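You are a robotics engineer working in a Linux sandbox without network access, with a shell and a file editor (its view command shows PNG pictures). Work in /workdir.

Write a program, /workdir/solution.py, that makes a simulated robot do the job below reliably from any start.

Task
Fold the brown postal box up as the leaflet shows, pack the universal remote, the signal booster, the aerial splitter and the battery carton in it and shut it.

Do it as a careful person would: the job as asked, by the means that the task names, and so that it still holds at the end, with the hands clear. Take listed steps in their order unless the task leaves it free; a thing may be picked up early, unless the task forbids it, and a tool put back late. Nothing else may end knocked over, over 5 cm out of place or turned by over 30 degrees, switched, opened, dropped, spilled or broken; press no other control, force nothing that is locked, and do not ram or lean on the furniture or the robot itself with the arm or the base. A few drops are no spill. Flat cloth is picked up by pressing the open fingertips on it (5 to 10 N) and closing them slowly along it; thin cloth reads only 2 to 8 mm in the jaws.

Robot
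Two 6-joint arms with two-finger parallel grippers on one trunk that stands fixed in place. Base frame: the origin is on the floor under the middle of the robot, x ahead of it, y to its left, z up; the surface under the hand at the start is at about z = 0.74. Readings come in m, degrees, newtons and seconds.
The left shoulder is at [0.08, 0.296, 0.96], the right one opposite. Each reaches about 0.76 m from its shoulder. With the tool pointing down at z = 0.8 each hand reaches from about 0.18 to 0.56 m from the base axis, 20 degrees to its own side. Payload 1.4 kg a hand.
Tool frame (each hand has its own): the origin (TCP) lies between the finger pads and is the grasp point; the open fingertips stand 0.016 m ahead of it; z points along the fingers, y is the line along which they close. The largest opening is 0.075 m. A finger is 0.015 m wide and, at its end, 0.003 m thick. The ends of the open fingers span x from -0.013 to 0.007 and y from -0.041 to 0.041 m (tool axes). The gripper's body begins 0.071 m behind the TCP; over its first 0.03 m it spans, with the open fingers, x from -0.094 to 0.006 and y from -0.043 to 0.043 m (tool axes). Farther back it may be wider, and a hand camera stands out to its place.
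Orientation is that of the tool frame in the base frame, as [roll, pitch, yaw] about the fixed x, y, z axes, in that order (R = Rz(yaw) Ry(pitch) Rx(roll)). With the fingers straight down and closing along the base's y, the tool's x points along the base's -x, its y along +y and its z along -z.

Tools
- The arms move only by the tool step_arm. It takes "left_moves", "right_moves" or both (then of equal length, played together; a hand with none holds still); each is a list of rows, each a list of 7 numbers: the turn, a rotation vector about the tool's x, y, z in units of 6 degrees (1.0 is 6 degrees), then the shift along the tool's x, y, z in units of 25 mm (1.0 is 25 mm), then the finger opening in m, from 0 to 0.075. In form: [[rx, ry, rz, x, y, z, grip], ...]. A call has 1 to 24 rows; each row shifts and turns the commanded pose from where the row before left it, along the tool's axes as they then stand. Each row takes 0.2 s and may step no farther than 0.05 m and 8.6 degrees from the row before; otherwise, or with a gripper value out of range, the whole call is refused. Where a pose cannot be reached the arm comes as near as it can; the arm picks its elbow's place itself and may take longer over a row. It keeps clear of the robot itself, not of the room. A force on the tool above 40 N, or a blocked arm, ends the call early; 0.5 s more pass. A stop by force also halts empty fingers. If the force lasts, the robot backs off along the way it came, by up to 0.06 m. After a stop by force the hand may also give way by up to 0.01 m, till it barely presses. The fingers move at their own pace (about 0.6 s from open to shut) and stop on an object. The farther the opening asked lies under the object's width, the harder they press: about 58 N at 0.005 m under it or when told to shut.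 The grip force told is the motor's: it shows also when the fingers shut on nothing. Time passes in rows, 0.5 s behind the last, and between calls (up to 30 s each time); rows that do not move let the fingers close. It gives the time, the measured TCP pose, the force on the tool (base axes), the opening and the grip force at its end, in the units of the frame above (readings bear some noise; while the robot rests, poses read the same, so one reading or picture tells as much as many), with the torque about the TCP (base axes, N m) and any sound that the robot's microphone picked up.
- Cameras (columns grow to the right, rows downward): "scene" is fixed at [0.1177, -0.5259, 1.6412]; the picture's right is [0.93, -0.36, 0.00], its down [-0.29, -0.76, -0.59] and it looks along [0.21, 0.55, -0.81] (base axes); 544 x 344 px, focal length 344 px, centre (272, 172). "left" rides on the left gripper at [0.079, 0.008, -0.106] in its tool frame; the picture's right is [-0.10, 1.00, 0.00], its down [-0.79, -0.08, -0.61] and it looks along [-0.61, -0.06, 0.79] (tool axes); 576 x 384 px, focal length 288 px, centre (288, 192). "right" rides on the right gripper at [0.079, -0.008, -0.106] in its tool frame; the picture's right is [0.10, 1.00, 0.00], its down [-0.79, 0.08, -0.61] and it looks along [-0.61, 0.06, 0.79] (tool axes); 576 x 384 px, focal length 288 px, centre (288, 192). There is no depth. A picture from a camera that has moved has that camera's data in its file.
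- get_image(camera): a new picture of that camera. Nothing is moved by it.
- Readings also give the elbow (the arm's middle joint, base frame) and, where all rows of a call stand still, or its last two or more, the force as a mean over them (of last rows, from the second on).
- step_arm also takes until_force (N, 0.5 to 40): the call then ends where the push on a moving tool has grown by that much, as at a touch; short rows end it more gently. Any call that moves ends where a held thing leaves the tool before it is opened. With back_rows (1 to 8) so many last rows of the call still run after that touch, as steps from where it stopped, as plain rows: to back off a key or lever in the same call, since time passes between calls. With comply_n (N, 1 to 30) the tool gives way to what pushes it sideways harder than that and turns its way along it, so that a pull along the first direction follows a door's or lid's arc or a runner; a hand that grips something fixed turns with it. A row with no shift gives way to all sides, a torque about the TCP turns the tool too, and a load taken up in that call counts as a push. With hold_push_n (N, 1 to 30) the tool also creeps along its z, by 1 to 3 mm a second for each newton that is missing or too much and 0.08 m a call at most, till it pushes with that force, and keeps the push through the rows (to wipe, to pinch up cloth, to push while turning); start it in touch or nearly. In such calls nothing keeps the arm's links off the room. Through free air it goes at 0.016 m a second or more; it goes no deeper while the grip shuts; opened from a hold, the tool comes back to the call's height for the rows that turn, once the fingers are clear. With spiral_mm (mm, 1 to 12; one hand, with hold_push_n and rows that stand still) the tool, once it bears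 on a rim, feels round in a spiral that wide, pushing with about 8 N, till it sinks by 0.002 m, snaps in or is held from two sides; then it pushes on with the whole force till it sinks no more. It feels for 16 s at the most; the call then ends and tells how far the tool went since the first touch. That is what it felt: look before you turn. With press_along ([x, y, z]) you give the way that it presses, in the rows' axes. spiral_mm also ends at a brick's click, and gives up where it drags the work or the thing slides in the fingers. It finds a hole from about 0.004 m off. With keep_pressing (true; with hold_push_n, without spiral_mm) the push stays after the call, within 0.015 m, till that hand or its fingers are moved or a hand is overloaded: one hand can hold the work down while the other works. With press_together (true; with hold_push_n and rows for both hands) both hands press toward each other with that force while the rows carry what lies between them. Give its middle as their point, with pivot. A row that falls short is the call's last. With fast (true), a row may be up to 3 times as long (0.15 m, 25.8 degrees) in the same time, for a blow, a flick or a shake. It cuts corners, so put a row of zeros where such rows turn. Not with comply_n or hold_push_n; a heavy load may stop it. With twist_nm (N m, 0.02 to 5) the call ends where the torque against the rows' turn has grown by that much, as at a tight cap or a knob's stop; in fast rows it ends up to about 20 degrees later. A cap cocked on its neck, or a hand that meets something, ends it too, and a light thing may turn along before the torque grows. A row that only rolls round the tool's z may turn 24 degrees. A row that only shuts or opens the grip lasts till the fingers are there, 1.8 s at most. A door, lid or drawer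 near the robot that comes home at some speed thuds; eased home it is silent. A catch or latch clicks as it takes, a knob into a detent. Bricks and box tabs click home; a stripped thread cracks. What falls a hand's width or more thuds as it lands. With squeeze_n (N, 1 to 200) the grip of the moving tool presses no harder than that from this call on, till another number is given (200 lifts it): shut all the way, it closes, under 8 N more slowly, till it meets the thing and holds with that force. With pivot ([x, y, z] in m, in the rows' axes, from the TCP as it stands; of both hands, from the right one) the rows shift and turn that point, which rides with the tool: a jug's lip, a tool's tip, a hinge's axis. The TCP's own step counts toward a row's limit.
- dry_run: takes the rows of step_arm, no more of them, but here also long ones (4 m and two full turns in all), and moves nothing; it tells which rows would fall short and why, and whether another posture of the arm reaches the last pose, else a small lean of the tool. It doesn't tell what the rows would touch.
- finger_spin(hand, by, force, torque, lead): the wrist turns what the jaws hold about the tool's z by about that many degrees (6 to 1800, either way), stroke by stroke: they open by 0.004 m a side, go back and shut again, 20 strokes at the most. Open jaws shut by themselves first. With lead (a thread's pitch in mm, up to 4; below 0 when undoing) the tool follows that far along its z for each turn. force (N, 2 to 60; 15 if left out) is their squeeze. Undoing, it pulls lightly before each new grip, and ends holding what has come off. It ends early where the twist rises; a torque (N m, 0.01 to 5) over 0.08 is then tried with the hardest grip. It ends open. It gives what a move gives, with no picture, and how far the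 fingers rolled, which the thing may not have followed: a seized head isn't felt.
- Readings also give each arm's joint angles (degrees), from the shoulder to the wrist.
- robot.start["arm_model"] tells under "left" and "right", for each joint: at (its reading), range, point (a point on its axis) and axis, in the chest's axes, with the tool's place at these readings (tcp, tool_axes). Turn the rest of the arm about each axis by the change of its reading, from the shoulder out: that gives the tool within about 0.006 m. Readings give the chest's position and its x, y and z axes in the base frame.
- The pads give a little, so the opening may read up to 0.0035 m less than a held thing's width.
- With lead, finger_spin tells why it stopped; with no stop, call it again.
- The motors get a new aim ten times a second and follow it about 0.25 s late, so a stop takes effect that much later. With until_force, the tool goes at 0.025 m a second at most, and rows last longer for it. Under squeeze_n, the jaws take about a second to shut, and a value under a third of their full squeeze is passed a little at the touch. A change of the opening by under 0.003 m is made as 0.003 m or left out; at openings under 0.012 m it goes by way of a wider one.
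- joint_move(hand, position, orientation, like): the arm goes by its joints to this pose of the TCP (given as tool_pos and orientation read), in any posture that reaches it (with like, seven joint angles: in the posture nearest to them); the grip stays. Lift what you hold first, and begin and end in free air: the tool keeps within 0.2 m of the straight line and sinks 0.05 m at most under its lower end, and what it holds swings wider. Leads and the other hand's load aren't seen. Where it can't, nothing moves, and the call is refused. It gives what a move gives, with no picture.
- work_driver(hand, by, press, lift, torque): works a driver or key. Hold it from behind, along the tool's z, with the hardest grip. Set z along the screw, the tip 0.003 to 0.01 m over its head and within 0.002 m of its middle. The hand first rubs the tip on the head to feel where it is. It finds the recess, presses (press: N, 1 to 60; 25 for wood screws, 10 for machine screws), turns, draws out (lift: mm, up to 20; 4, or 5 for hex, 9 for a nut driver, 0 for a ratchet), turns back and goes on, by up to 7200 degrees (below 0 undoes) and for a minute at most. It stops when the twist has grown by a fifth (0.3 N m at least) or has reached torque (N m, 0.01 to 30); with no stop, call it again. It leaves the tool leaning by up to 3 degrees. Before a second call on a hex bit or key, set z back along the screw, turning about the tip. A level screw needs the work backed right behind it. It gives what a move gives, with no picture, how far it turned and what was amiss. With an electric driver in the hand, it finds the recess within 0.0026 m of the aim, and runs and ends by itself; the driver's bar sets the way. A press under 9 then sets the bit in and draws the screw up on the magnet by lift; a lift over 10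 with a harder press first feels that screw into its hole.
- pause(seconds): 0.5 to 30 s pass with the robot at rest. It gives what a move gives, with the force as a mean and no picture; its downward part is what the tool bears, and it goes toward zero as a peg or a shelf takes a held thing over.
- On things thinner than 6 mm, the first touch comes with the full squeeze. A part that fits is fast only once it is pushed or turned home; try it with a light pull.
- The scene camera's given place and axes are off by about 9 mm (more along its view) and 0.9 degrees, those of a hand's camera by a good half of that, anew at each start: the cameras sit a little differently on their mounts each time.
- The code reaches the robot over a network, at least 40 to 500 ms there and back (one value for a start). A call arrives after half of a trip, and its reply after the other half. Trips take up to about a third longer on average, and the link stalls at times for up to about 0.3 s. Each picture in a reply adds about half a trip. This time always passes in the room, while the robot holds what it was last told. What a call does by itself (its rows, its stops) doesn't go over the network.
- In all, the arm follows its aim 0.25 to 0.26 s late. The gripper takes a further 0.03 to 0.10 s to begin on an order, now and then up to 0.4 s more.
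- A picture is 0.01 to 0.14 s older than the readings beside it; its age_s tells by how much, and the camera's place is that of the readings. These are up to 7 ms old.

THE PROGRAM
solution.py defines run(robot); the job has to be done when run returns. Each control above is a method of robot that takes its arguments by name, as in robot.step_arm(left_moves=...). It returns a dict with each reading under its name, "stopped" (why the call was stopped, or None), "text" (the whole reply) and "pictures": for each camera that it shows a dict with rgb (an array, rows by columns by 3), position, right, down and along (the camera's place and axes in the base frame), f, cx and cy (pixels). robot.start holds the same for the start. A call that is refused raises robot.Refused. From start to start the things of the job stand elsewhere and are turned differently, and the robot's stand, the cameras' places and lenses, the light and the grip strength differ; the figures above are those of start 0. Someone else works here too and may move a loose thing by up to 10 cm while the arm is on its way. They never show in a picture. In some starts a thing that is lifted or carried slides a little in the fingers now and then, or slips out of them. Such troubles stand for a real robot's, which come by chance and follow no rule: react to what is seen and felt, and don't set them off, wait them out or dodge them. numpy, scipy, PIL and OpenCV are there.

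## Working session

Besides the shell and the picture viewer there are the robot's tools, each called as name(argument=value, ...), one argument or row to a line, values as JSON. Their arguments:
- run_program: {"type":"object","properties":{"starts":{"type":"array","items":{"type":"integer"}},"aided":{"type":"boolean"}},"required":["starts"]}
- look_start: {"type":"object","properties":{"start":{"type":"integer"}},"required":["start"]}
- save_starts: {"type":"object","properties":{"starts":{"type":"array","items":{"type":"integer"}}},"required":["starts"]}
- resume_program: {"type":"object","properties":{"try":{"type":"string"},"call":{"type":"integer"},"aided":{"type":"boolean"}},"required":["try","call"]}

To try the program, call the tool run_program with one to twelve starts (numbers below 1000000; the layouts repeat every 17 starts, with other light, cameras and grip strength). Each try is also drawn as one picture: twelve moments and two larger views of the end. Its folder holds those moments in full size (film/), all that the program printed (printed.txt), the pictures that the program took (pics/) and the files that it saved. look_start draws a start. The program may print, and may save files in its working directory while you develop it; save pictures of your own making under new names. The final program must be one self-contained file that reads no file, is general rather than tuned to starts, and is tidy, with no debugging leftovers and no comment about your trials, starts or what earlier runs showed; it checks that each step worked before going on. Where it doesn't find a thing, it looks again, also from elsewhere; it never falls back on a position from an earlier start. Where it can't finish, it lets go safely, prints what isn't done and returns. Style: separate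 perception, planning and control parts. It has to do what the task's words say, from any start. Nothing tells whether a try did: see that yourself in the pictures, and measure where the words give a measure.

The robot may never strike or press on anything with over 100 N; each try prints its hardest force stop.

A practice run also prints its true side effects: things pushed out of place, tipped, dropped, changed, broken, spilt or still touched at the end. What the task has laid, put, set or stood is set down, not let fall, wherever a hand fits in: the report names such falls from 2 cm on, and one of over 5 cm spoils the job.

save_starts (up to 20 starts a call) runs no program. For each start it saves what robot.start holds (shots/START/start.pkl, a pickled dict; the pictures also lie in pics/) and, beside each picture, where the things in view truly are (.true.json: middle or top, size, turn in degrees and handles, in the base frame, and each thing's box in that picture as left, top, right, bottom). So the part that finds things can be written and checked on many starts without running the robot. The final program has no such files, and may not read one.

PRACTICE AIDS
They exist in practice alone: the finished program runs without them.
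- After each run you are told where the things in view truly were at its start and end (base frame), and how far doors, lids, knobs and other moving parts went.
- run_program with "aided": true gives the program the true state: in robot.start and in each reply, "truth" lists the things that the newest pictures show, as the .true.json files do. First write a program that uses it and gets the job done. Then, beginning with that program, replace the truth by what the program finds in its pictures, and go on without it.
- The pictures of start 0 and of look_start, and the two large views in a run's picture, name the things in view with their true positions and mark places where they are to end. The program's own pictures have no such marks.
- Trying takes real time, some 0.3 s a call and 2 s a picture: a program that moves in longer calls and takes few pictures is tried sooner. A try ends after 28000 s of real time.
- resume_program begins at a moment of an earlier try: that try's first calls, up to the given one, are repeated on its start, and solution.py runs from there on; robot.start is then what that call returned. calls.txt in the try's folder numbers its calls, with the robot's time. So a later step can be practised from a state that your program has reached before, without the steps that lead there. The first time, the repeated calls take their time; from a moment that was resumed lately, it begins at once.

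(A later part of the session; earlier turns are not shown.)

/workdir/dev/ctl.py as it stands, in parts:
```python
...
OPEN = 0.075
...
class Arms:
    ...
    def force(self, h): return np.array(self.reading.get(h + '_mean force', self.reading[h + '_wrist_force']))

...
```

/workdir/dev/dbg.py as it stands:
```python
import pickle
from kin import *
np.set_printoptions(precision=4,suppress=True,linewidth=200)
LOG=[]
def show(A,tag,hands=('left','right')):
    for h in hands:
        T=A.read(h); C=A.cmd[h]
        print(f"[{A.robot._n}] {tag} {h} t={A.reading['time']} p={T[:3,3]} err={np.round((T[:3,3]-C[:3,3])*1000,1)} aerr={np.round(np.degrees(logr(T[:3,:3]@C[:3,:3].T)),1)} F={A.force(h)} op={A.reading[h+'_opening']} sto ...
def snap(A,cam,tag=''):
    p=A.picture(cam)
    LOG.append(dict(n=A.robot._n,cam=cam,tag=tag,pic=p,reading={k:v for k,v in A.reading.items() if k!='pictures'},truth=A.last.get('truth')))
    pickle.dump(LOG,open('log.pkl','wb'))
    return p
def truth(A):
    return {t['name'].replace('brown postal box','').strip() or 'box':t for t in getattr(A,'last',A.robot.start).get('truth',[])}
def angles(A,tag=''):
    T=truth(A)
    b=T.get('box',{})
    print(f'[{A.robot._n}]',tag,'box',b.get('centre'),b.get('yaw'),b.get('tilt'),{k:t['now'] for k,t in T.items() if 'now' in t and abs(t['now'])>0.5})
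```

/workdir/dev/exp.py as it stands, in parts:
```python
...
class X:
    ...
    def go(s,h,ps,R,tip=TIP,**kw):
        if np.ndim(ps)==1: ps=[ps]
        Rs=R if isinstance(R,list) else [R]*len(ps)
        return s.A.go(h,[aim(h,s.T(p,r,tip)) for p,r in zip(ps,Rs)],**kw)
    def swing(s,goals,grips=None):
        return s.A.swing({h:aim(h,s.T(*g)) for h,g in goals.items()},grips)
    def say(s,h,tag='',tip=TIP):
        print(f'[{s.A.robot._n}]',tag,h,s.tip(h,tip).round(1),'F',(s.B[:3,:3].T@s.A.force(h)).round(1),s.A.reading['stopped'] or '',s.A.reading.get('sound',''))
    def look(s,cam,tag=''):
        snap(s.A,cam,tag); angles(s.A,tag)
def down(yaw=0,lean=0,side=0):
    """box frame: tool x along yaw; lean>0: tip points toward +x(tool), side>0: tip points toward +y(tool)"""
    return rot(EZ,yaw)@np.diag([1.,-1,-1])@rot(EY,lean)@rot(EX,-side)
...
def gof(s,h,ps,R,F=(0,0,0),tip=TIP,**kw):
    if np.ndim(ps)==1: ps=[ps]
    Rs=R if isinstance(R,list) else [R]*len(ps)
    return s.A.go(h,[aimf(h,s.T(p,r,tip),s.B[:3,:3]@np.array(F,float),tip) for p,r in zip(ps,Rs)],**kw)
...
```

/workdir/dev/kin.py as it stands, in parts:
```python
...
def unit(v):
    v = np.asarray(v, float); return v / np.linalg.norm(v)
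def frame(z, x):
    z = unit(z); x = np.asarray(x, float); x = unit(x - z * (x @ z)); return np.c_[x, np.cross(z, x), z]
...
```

View /workdir/tmp/a.png

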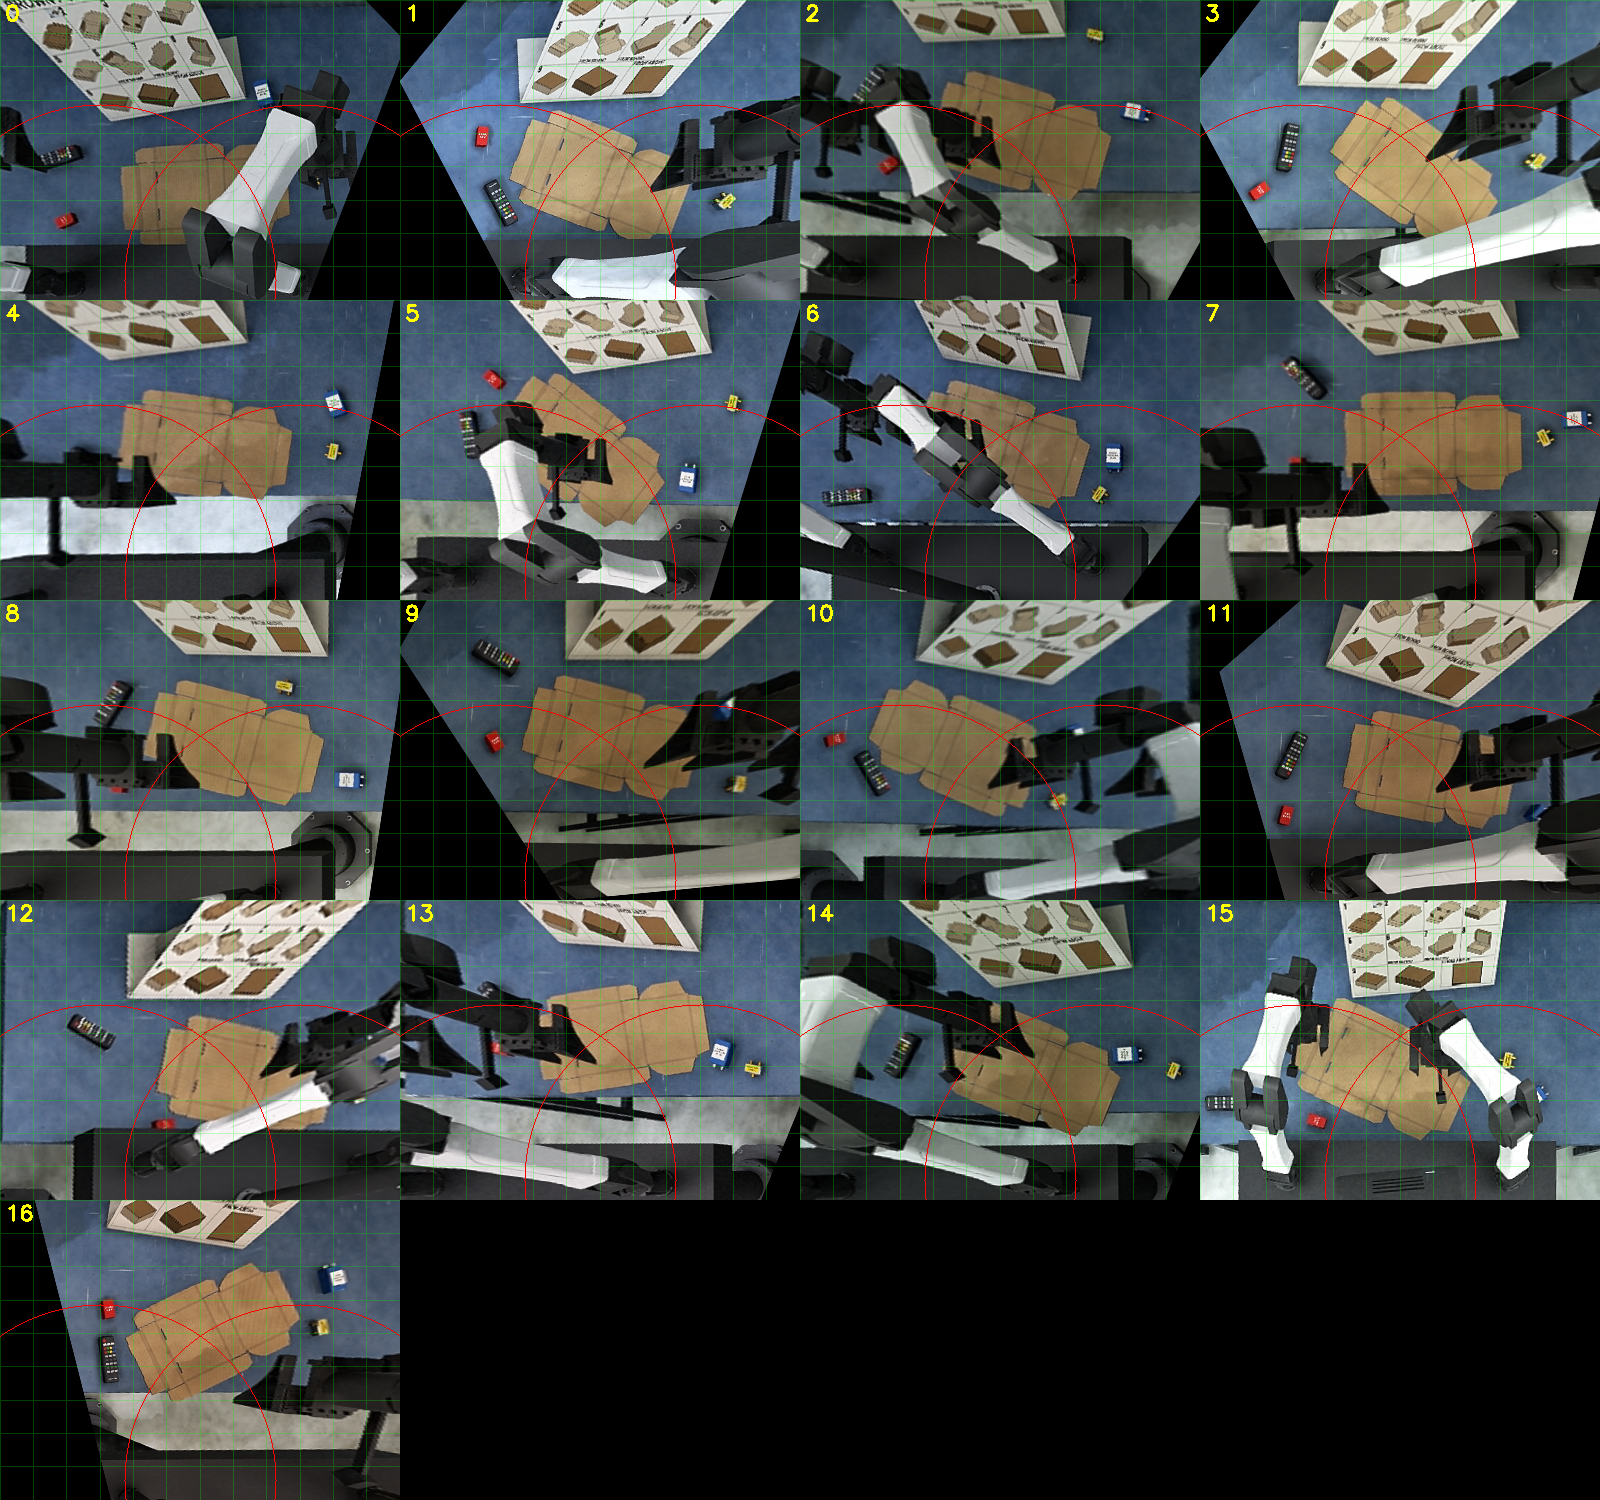

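```bash
cd /workdir
cat >> dev/exp.py <<'E'
def padpose(n,lean_dir,lean=30,tilt=8):
    """n: horizontal push direction (box frame). tool x toward lean_dir, wrist leans that way. returns R, tip"""
    n=unit(n); d=unit(lean_dir)
    z=unit(-EZ*np.cos(np.radians(lean))-d*np.sin(np.radians(lean))); z=unit(z*np.cos(np.radians(tilt))+n*np.sin(np.radians(tilt)))
    R=frame(z,d); s=-np.sign(R[:,1]@n)
    return R,np.array([0.006,s*0.0376,0.0145])
def touch(s,h,p,R,tip,z0=8,zmin=-14):
    s.go(h,[p[0],p[1],z0],R,tip,rest=2); z=z0
    while z>zmin:
        z-=3; before=s.tip(h,tip)[2]
        s.go(h,[p[0],p[1],z],R,tip,rest=2)
        s.say(h,f'touch {z}',tip)
        if s.A.force(h)[2]>4.5: break
    return s.tip(h,tip)[2]
X.touch=touch
E
cat > solution.py <<'E'
import sys; sys.path.insert(0,'/workdir/dev')
from exp import *
def run(robot):
    x=X(robot); A=x.A
    RL,tip=padpose([1,0,0],[0,-1,0]); RR=down(0,-10,25); t2=np.array([0.003,0,0.0145])
    x.swing({'left':([-156,-40,60],RL,tip),'right':([10,30,60],RR,t2)},{'left':0.075,'right':0})
    x.go('right',[10,30,15],RR,t2)
    x.go('right',[10,30,0],RR,t2,step=0.004)
    x.gof('right',[10,30,0],RR,(-3,-5,-22),t2,step=0.004,rest=2); x.say('right',tip=t2)
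    z0=x.touch('left',[-156,-40],RL,tip)
    for F in ((4,0,-1),(8,0,-1)):
        x.gof('left',[-151,-40,z0],RL,F,tip,rest=2,step=0.006); x.say('left',F,tip)
    x.look('left')
    for a,N in ((8,8),(16,7),(25,6),(40,5),(55,4),(70,3),(90,3)):
        c,s=np.cos(np.radians(a)),np.sin(np.radians(a))
        r=49.4 if a<60 else 44
        x.gof('left',[-101.5-r*c-1.5*s,-40,z0+r*s],RL,(N,0,0),tip,rest=2,step=0.004); x.say('left',a,tip); x.look('left')
    x.go('left',[-135,-40,z0+40],RL,tip,rest=2); x.look('left','released')
    for u,w in ((-95,0),(-95,15),(-88,0),(-80,0)):
        x.gof('left',[u,-40,z0+38],RL,(3,0,0),tip,rest=2,step=0.008); x.say('left',u,tip)
        if w: robot.pause(seconds=w)
        x.look('left')
        x.go('left',[-135,-40,z0+40],RL,tip,rest=2); x.look('left','released')
    robot.pause(seconds=25); x.look('left','later')
E
```

```text
(no output)
```

run_program(
  starts=[0],
  aided=true,
)

```text
start 0: the program ran to its end; ended at 94 s after 49 calls; force stops 0; side effects: wj box is still touched; picture: runs/009_start0/film.png
truly, at the start (base frame, m): brown postal box middle [0.321, 0.082, 0.741], turned -177.0 degrees; universal remote middle [0.435, 0.46, 0.749], turned -163.0 degrees; brown postal box inside top [0.321, 0.081, 0.743], turned -177.0 degrees; signal booster middle [0.614, -0.173, 0.751], turned -76.0 degrees; aerial splitter middle [0.363, -0.322, 0.748], turned 140.0 degrees; battery carton middle [0.243, 0.437, 0.748], turned -157.0 degrees; brown postal box inner wall middle [0.312, 0.244, 0.741], turned to -0.0 degrees (shut 90.0, open 0.0); brown postal box wall top middle [0.314, 0.216, 0.741], turned to -0.0 degrees (shut 90.0, open 0.0); brown postal box lid flap middle [0.337,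 -0.221, 0.741], turned to 0.0 degrees (shut 90.0, open 0.0); brown postal box front wall middle [0.315, 0.188, 0.741], turned to -0.0 degrees (shut 90.0, open 0.0); brown postal box left front ear middle [0.441, 0.196, 0.741], turned to -0.0 degrees (shut 90.0, open 0.0); brown postal box right front ear middle [0.189, 0.183, 0.741], turned to -0.0 degrees (shut 90.0, open 0.0); brown postal box left side middle [0.447, 0.089, 0.741], turned to 0.0 degrees (shut 90.0, open 0.0); brown postal box right side middle [0.195, 0.075, 0.741], turned to 0.0 degrees (shut 90.0, open 0.0); brown postal box right lid wing middle [0.217, -0.134, 0.741], turned to 0.0 degrees (shut 90.0, open 0.0); brown postal box lid middle [0.332, -0.125, 0.741], turned to 0.0 degrees (shut 90.0, open 0.0)
truly, at the end (base frame, m): brown postal box middle [0.322, 0.09, 0.741], turned -176.0 degrees; universal remote middle [0.435, 0.46, 0.749], turned -163.0 degrees; brown postal box inside top [0.322, 0.088, 0.743], turned -176.0 degrees; signal booster middle [0.614, -0.173, 0.751], turned -76.0 degrees; aerial splitter middle [0.363, -0.322, 0.748], turned 140.0 degrees; battery carton middle [0.243, 0.437, 0.748], turned -157.0 degrees; brown postal box back wall middle [0.329, -0.016, 0.741], turned to 0.0 degrees (shut 90.0, open 0.0); brown postal box left side middle [0.448, 0.098, 0.741], turned to 0.0 degrees (shut 90.0, open 0.0); brown postal box left front ear middle [0.441, 0.205, 0.742], turned to 0.0 degrees (shut 90.0, open 0.0); brown postal box right side middle [0.196, 0.082, 0.742], turned to 0.0 degrees (shut 90.0, open 0.0); brown postal box right back ear middle [0.203, -0.024, 0.742], turned to 0.0 degrees (shut 90.0, open 0.0); brown postal box front wall middle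 [0.315, 0.196, 0.742], turned to -0.0 degrees (shut 90.0, open 0.0); brown postal box left back ear middle [0.454, -0.007, 0.742], turned to 0.0 degrees (shut 90.0, open 0.0); brown postal box wall top middle [0.313, 0.224, 0.742], turned to -0.0 degrees (shut 90.0, open 0.0); brown postal box lid middle [0.335, -0.117, 0.741], turned to -0.0 degrees (shut 90.0, open 0.0); brown postal box inner wall middle [0.312, 0.251, 0.742], turned to -0.0 degrees (shut 90.0, open 0.0)
truly, parts that move: brown postal box inner wall turns from 90 (shut) to 0 (open) degrees: -0 at the start, -0 to -0 on the way, -0 at the end; brown postal box wall top turns from 90 (shut) to 0 (open) degrees: -0 at the start, -0 to -0 on the way, -0 at the end; brown postal box lid flap turns from 90 (shut) to 0 (open) degrees: 0 at the start, 0 to 0 on the way, 0 at the end; brown postal box front wall turns from 90 (shut) to 0 (open) degrees: -0 at the start, -0 to -0 on the way, -0 at the end; brown postal box left front ear turns from 90 (shut) to 0 (open) degrees: -0 at the start, -0 to -0 on the way, 0 at the end; brown postal box right front ear turns from 90 (shut) to 0 (open) degrees: -0 at the start, -0 to -0 on the way, -0 at the end; brown postal box left side turns from 90 (shut) to 0 (open) degrees: 0 at the start, 0 to 8 on the way, 0 at the end; brown postal box right side turns from 90 (shut) to 0 (open) degrees: 0 at the start, 0 to 0 on the way, 0 at the end
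[5]  right [11.3 32.3  0.1] F [ 1.7  8.3 29.6]  
[7] touch 5 left [-155.4  -42.8    6.8] F [0.7 0.1 2. ]  
[8] touch 2 left [-155.3  -42.8    3.6] F [-0.1 -0.1  2.1]  
[9] touch -1 left [-155.5  -42.4    0.8] F [ 0.3 -0.   1.8]  
[10] touch -4 left [-155.5  -42.2   -2. ] F [ 0.4 -0.3  1.5]  
[11] touch -7 left [-155.2  -42.6   -4.4] F [ 2.3 -1.   3.6]  
[12] touch -10 left [-154.8  -42.3   -5.1] F [ 5.2 -2.4  9.6]  
[13] (4, 0, -1) left [-151.9  -42.3   -4.6] F [-5.1 -0.9  4. ]  
[14] (8, 0, -1) left [-147.5  -42.1   -4.9] F [-8.1 -1.2  6.1]  
[15]  box [0.321, 0.085, 0.741] -177.0 0 {}
[16] 8 left [-147.8  -42.4   -2.8] F [-8.9  0.  -2.7]  
[17]  box [0.321, 0.085, 0.741] -177.0 0 {'left side': 1.2}
[18] 16 left [-147.3  -42.9    3.6] F [-7.7 -0.4 -3.8]  
[19]  box [0.321, 0.085, 0.741] -177.0 0 {'left side': 8.0}
[20] 25 left [-116.   -47.7   10.4] F [-3.7  0.6 -1.7]  
[21]  box [0.321, 0.086, 0.741] -177.0 0 {}
[22] 40 left [-115.5  -46.9   21.7] F [-4.5  0.6 -1.8]  
[23]  box [0.321, 0.086, 0.741] -177.0 0 {}
[24] 55 left [-108.   -45.3   31.6] F [-3.9  0.5 -1.5]  
[25]  box [0.321, 0.086, 0.741] -177.0 0 {}
[26] 70 left [-101.2  -44.7   33. ] F [-4.1  0.7 -1.4]  
[27]  box [0.321, 0.086, 0.741] -177.0 0 {}
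[28] 90 left [-85.3 -44.4  34.8] F [-3.7  0.5 -1.5]  
[29]  box [0.321, 0.086, 0.741] -177.0 0 {}
[31] released box [0.321, 0.087, 0.741] -177.0 0 {}
[32] -95 left [-77.6 -44.6  29.5] F [-3.5  0.7 -1.3]  
[33]  box [0.321, 0.087, 0.741] -177.0 0 {}
[35] released box [0.321, 0.087, 0.741] -177.0 0 {}
[36] -95 left [-78.8 -45.5  29.8] F [-3.5  0.5 -1.2]  
[38]  box [0.321, 0.088, 0.741] -176.0 0 {}
[40] released box [0.321, 0.088, 0.741] -176.0 0 {}
[41] -88 left [-71.  -45.3  29.3] F [-3.6  0.5 -1.5]  
[42]  box [0.321, 0.088, 0.741] -176.0 0 {}
[44] released box [0.321, 0.088, 0.741] -176.0 0 {}
[45] -80 left [-63.6 -45.7  29.6] F [-3.5  0.3 -1.4]  
[46]  box [0.322, 0.089, 0.741] -176.0 0 {}
[48] released box [0.322, 0.089, 0.741] -176.0 0 {}
[50] later box [0.322, 0.09, 0.741] -176.0 0 {}
```

```bash
cd /workdir; ls; ls dev tmp runs
```

```text
dev
pics
runs
shots
solution.py
start0
tmp
dev:
__pycache__
ctl.py
dbg.py
exp.py
kin.py

runs:
002_start0
003_start0
004_start0
005_start0
006_start0
007_start0
008_start0
009_start0

tmp:
a.png
b.png
fing.py
fing2.py
fit0.pkl
fit0.py
fit1.pkl
fit1.py
fit2.py
leaf1.png
leaf15.png
leaf16.png
leaf3.png
mont.py
ortho.py
ortho2.py
stiff.py
tips.py
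```

```bash
cd /workdir; cat dev/kin.py dev/ctl.py dev/dbg.py dev/exp.py solution.py
```

```text
import numpy as np
from scipy.spatial.transform import Rotation as Rot

EX, EY, EZ = np.eye(3)

def rpy(a): return Rot.from_euler('xyz', a, degrees=True).as_matrix()
def to_rpy(R): return Rot.from_matrix(R).as_euler('xyz', degrees=True)
def rotv(v): return Rot.from_rotvec(v).as_matrix()
def logr(R): return Rot.from_matrix(R).as_rotvec()
def rot(axis, deg): return rotv(np.asarray(axis, float) * np.radians(deg))
def unit(v):
    v = np.asarray(v, float); return v / np.linalg.norm(v)
def frame(z, x):
    z = unit(z); x = np.asarray(x, float); x = unit(x - z * (x @ z)); return np.c_[x, np.cross(z, x), z]
def pose(p, R):
    T = np.eye(4); T[:3, :3] = R; T[:3, 3] = p; return T
def inv(T): return pose(-T[:3, :3].T @ T[:3, 3], T[:3, :3].T)
def apply(T, p): return np.asarray(p, float) @ T[:3, :3].T + T[:3, 3]

SIDE = {'left': 1.0, 'right': -1.0}
UPPER, FORE, FORE_BEND, WRIST, HAND, HAND_OFF = 0.264, 0.2523, 13.76, 0.074, 0.167, 0.044
LIMITS = np.array([[-148, 173], [-88, 118], [2, 175], [-88, 88], [2, 178], [-118, 118]], float)

def links(hand, q):
    """Shoulder, elbow, wrist pitch and wrist yaw points and the tool pose for six joint angles."""
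    s = SIDE[hand]
    B = rot(EZ, -s * q[0])
    shoulder = np.array([0.06, 0.3 * s, 0.96]) + 0.02 * B[:, 0]
    elbow = shoulder + UPPER * (B @ rot(EY, q[1]))[:, 2]
    wrist = elbow + FORE * (B @ rot(EY, q[1] + q[2] - FORE_BEND))[:, 2]
    P = B @ rot(EY, q[1] + q[2] + q[3])
    knuckle = wrist + WRIST * P[:, 2]
    R = P @ rot(EX, -s * (q[4] - 90)) @ rot(EZ, -s * q[5])
    return shoulder, elbow, wrist, knuckle, pose(knuckle + HAND * R[:, 2] + HAND_OFF * R[:, 0], R)

def fk(hand, q): return links(hand, q)[4]

def ik(hand, T):
    s = SIDE[hand]; R = T[:3, :3]
    k = T[:3, 3] - HAND * R[:, 2] - HAND_OFF * R[:, 0] - [0.06, 0.3 * s, 0.96]
    az = np.degrees(np.arctan2(k[1], k[0]))
    L = rot(EZ, -az) @ R
    z = L[:, 2]
    side = -np.degrees(np.arcsin(np.clip(z[1], -1, 1)))
    pitch = np.degrees(np.arctan2(z[0], z[2])) % 360
    M = (rot(EY, pitch) @ rot(EX, side)).T @ L
    roll = np.degrees(np.arctan2(M[1, 0], M[0, 0]))
    r = np.hypot(k[0], k[1]) - 0.02 - WRIST * np.sin(np.radians(pitch))
    h = k[2] - WRIST * np.cos(np.radians(pitch))
    c = (r * r + h * h - UPPER ** 2 - FORE ** 2) / (2 * UPPER * FORE)
    if abs(c) > 1: return None
    bend = np.arccos(c)
    lean = np.degrees(np.arctan2(r, h) - np.arctan2(FORE * np.sin(bend), UPPER + FORE * np.cos(bend)))
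    elbow = np.degrees(bend) + FORE_BEND
    return np.array([-s * az, lean, elbow, pitch - lean - elbow, 90 - s * side, -s * roll])

def margin(hand, T):
    q = ik(hand, T)
    if q is None: return -99.0
    m = np.minimum(q - LIMITS[:, 0], LIMITS[:, 1] - q)
    m[2] = min(m[2], q[2] - FORE_BEND - 15)
    return m.min()

def jacobian(hand, q):
    T = fk(hand, q); J = np.zeros((6, 6))
    for i in range(6):
        U = fk(hand, q + 1e-3 * np.eye(6)[i])
        J[:, i] = np.r_[U[:3, 3] - T[:3, 3], logr(U[:3, :3] @ T[:3, :3].T)] / np.radians(1e-3)
    return J
from kin import *
HANDS = ('left', 'right')
OPEN = 0.075

def blend(A, B, t):
    return pose(A[:3, 3] + t * (B[:3, 3] - A[:3, 3]), A[:3, :3] @ rotv(t * logr(A[:3, :3].T @ B[:3, :3])))

def gap(A, B):
    return np.linalg.norm(A[:3, 3] - B[:3, 3]), np.degrees(np.linalg.norm(logr(A[:3, :3].T @ B[:3, :3])))

class Arms:
    def __init__(self, robot):
        self.robot = robot
        self.reading = robot.start
        self.hist = []
        self.cmd = {h: self.read(h) for h in HANDS}
        self.grip = {h: float(np.clip(self.reading[h + '_opening'], 0, OPEN)) for h in HANDS}
        for h in HANDS:
            if self.grip[h] < 0.006: self.grip[h] = 0.0

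    def read(self, h):
        return pose(self.reading[h + '_tool_pos'], rpy(self.reading[h + '_orientation']))
    def joints(self, h): return np.delete(self.reading[h + '_joint angles'], 2)
    def force(self, h): return np.array(self.reading.get(h + '_mean force', self.reading[h + '_wrist_force']))

    def play(self, paths, grips=None, step=0.03, turn=7.0, rest=0, **opts):
        """paths: {hand: [pose, ...]} all of equal length."""
        grips = grips or {}
        for h in grips:
            paths.setdefault(h, None)
        n = max([len(p) for p in paths.values() if p is not None] + [1])
        paths = {h: p if p is not None else [self.cmd[h]] * n for h, p in paths.items()}
        self.grip.update(grips)
        fine = {h: [self.cmd[h]] for h in paths}
        for i in range(n):
            gaps = [gap(fine[h][-1], paths[h][i]) for h in paths]
            k = max(1, int(np.ceil(max(max(d / step, a / turn) for d, a in gaps))))
            for h in paths:
                A = fine[h][-1]
                fine[h] += [blend(A, paths[h][i], (j + 1) / k) for j in range(k)]
        for h in fine: fine[h] += [fine[h][-1]] * rest
        total = len(next(iter(fine.values()))) - 1
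        for a in range(0, total, 24):
            b = min(total, a + 24)
            rows = {}
            for h in fine:
                rows[h + '_moves'] = []
                for A, B in zip(fine[h][a:b], fine[h][a + 1:b + 1]):
                    D = inv(A) @ B
                    rows[h + '_moves'].append([*map(float, np.degrees(logr(D[:3, :3])) / 6), *map(float, D[:3, 3] / 0.025), self.grip[h]])
            self.reading = self.robot.step_arm(**rows, **opts)
            if self.reading['stopped']:
                for h in fine: self.cmd[h] = self.read(h)
                return self.reading['stopped']
            for h in fine: self.cmd[h] = fine[h][b]
            self.hist.append((dict(self.cmd), {k: v for k, v in self.reading.items() if k not in ('truth', 'text')}))
        return None

    def go(self, h, T, grip=None, **kw):
        return self.play({h: T if isinstance(T, list) else [T]}, {} if grip is None else {h: grip}, **kw)

    def swing(self, goals, grips=None):
        """Joint-space move."""
        paths = {}
        for h, T in goals.items():
            q0, q1 = ik(h, self.cmd[h]), ik(h, T)
            paths[h] = (q0, q1)
        n = int(max(1, np.ceil(max(max(np.abs(b - a).max() / 7.0, gap(fk(h, a), fk(h, b))[1] / 7.5, gap(fk(h, a), fk(h, b))[0] / 0.04) for h, (a, b) in paths.items()))))
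        return self.play({h: [fk(h, a + (b - a) * (i + 1) / n) for i in range(n)] for h, (a, b) in paths.items()}, grips, step=0.049, turn=8.5)

    def picture(self, cam):
        self.last = self.robot.get_image(camera=cam)
        return self.last['pictures'][cam]
import pickle
from kin import *
np.set_printoptions(precision=4,suppress=True,linewidth=200)
LOG=[]
def show(A,tag,hands=('left','right')):
    for h in hands:
        T=A.read(h); C=A.cmd[h]
        print(f"[{A.robot._n}] {tag} {h} t={A.reading['time']} p={T[:3,3]} err={np.round((T[:3,3]-C[:3,3])*1000,1)} aerr={np.round(np.degrees(logr(T[:3,:3]@C[:3,:3].T)),1)} F={A.force(h)} op={A.reading[h+'_opening']} stop={A.reading['stopped']}", A.reading.get('sound',''))
def snap(A,cam,tag=''):
    p=A.picture(cam)
    LOG.append(dict(n=A.robot._n,cam=cam,tag=tag,pic=p,reading={k:v for k,v in A.reading.items() if k!='pictures'},truth=A.last.get('truth')))
    pickle.dump(LOG,open('log.pkl','wb'))
    return p
def truth(A):
    return {t['name'].replace('brown postal box','').strip() or 'box':t for t in getattr(A,'last',A.robot.start).get('truth',[])}
def angles(A,tag=''):
    T=truth(A)
    b=T.get('box',{})
    print(f'[{A.robot._n}]',tag,'box',b.get('centre'),b.get('yaw'),b.get('tilt'),{k:t['now'] for k,t in T.items() if 'now' in t and abs(t['now'])>0.5})
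from ctl import *
from dbg import *
DQ={'left':np.array([.09,1.49,-1.35,.25,.31,-3.2]),'right':np.array([.13,.92,-1.23,1.06,.39,-3.98])}
TIP=np.array([0.006,0,0.016])
def aim(h,T):
    q=ik(h,T)
    if q is None or margin(h,T)<0: print('UNREACHABLE',h,T[:3,3],q)
    return fk(h,q-DQ[h])
def real(h,T): return fk(h,ik(h,T)+DQ[h])
class X:
    def __init__(s,robot,B=None):
        s.A=Arms(robot); s.B=B if B is not None else pose([0.321,0.082,0.74],rot(EZ,-177))
    def T(s,p,R,tip=TIP):
        return s.B@pose(np.array(p,float)/1000-R@tip,R)
    def tip(s,h,tip=TIP): return apply(inv(s.B)@real(h,s.A.read(h)),tip)*1000
    def go(s,h,ps,R,tip=TIP,**kw):
        if np.ndim(ps)==1: ps=[ps]
        Rs=R if isinstance(R,list) else [R]*len(ps)
        return s.A.go(h,[aim(h,s.T(p,r,tip)) for p,r in zip(ps,Rs)],**kw)
    def swing(s,goals,grips=None):
        return s.A.swing({h:aim(h,s.T(*g)) for h,g in goals.items()},grips)
    def say(s,h,tag='',tip=TIP):
        print(f'[{s.A.robot._n}]',tag,h,s.tip(h,tip).round(1),'F',(s.B[:3,:3].T@s.A.force(h)).round(1),s.A.reading['stopped'] or '',s.A.reading.get('sound',''))
    def look(s,cam,tag=''):
        snap(s.A,cam,tag); angles(s.A,tag)
def down(yaw=0,lean=0,side=0):
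    """box frame: tool x along yaw; lean>0: tip points toward +x(tool), side>0: tip points toward +y(tool)"""
    return rot(EZ,yaw)@np.diag([1.,-1,-1])@rot(EY,lean)@rot(EX,-side)
KJ=np.array([300,300,300,15,15,6.])
def aimf(h,T,F,tip):
    q=ik(h,T)
    if q is None or margin(h,T)<0: print('UNREACHABLE',h,T[:3,3],q)
    tau=jacobian(h,q).T@np.r_[F,np.cross(T[:3,:3]@tip,F)]
    return fk(h,q-DQ[h]+np.degrees(tau/KJ))
def gof(s,h,ps,R,F=(0,0,0),tip=TIP,**kw):
    if np.ndim(ps)==1: ps=[ps]
    Rs=R if isinstance(R,list) else [R]*len(ps)
    return s.A.go(h,[aimf(h,s.T(p,r,tip),s.B[:3,:3]@np.array(F,float),tip) for p,r in zip(ps,Rs)],**kw)
X.gof=gof
def padpose(n,lean_dir,lean=30,tilt=8):
    """n: horizontal push direction (box frame). tool x toward lean_dir, wrist leans that way. returns R, tip"""
    n=unit(n); d=unit(lean_dir)
    z=unit(-EZ*np.cos(np.radians(lean))-d*np.sin(np.radians(lean))); z=unit(z*np.cos(np.radians(tilt))+n*np.sin(np.radians(tilt)))
    R=frame(z,d); s=-np.sign(R[:,1]@n)
    return R,np.array([0.006,s*0.0376,0.0145])
def touch(s,h,p,R,tip,z0=8,zmin=-14):
    s.go(h,[p[0],p[1],z0],R,tip,rest=2); z=z0
    while z>zmin:
        z-=3; before=s.tip(h,tip)[2]
        s.go(h,[p[0],p[1],z],R,tip,rest=2)
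        s.say(h,f'touch {z}',tip)
        if s.A.force(h)[2]>4.5: break
    return s.tip(h,tip)[2]
X.touch=touch
import sys; sys.path.insert(0,'/workdir/dev')
from exp import *
def run(robot):
    x=X(robot); A=x.A
    RL,tip=padpose([1,0,0],[0,-1,0]); RR=down(0,-10,25); t2=np.array([0.003,0,0.0145])
    x.swing({'left':([-156,-40,60],RL,tip),'right':([10,30,60],RR,t2)},{'left':0.075,'right':0})
    x.go('right',[10,30,15],RR,t2)
    x.go('right',[10,30,0],RR,t2,step=0.004)
    x.gof('right',[10,30,0],RR,(-3,-5,-22),t2,step=0.004,rest=2); x.say('right',tip=t2)
    z0=x.touch('left',[-156,-40],RL,tip)
    for F in ((4,0,-1),(8,0,-1)):
        x.gof('left',[-151,-40,z0],RL,F,tip,rest=2,step=0.006); x.say('left',F,tip)
    x.look('left')
    for a,N in ((8,8),(16,7),(25,6),(40,5),(55,4),(70,3),(90,3)):
        c,s=np.cos(np.radians(a)),np.sin(np.radians(a))
        r=49.4 if a<60 else 44
        x.gof('left',[-101.5-r*c-1.5*s,-40,z0+r*s],RL,(N,0,0),tip,rest=2,step=0.004); x.say('left',a,tip); x.look('left')
    x.go('left',[-135,-40,z0+40],RL,tip,rest=2); x.look('left','released')
    for u,w in ((-95,0),(-95,15),(-88,0),(-80,0)):
        x.gof('left',[u,-40,z0+38],RL,(3,0,0),tip,rest=2,step=0.008); x.say('left',u,tip)
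        if w: robot.pause(seconds=w)
        x.look('left')
        x.go('left',[-135,-40,z0+40],RL,tip,rest=2); x.look('left','released')
    robot.pause(seconds=25); x.look('left','later')
```

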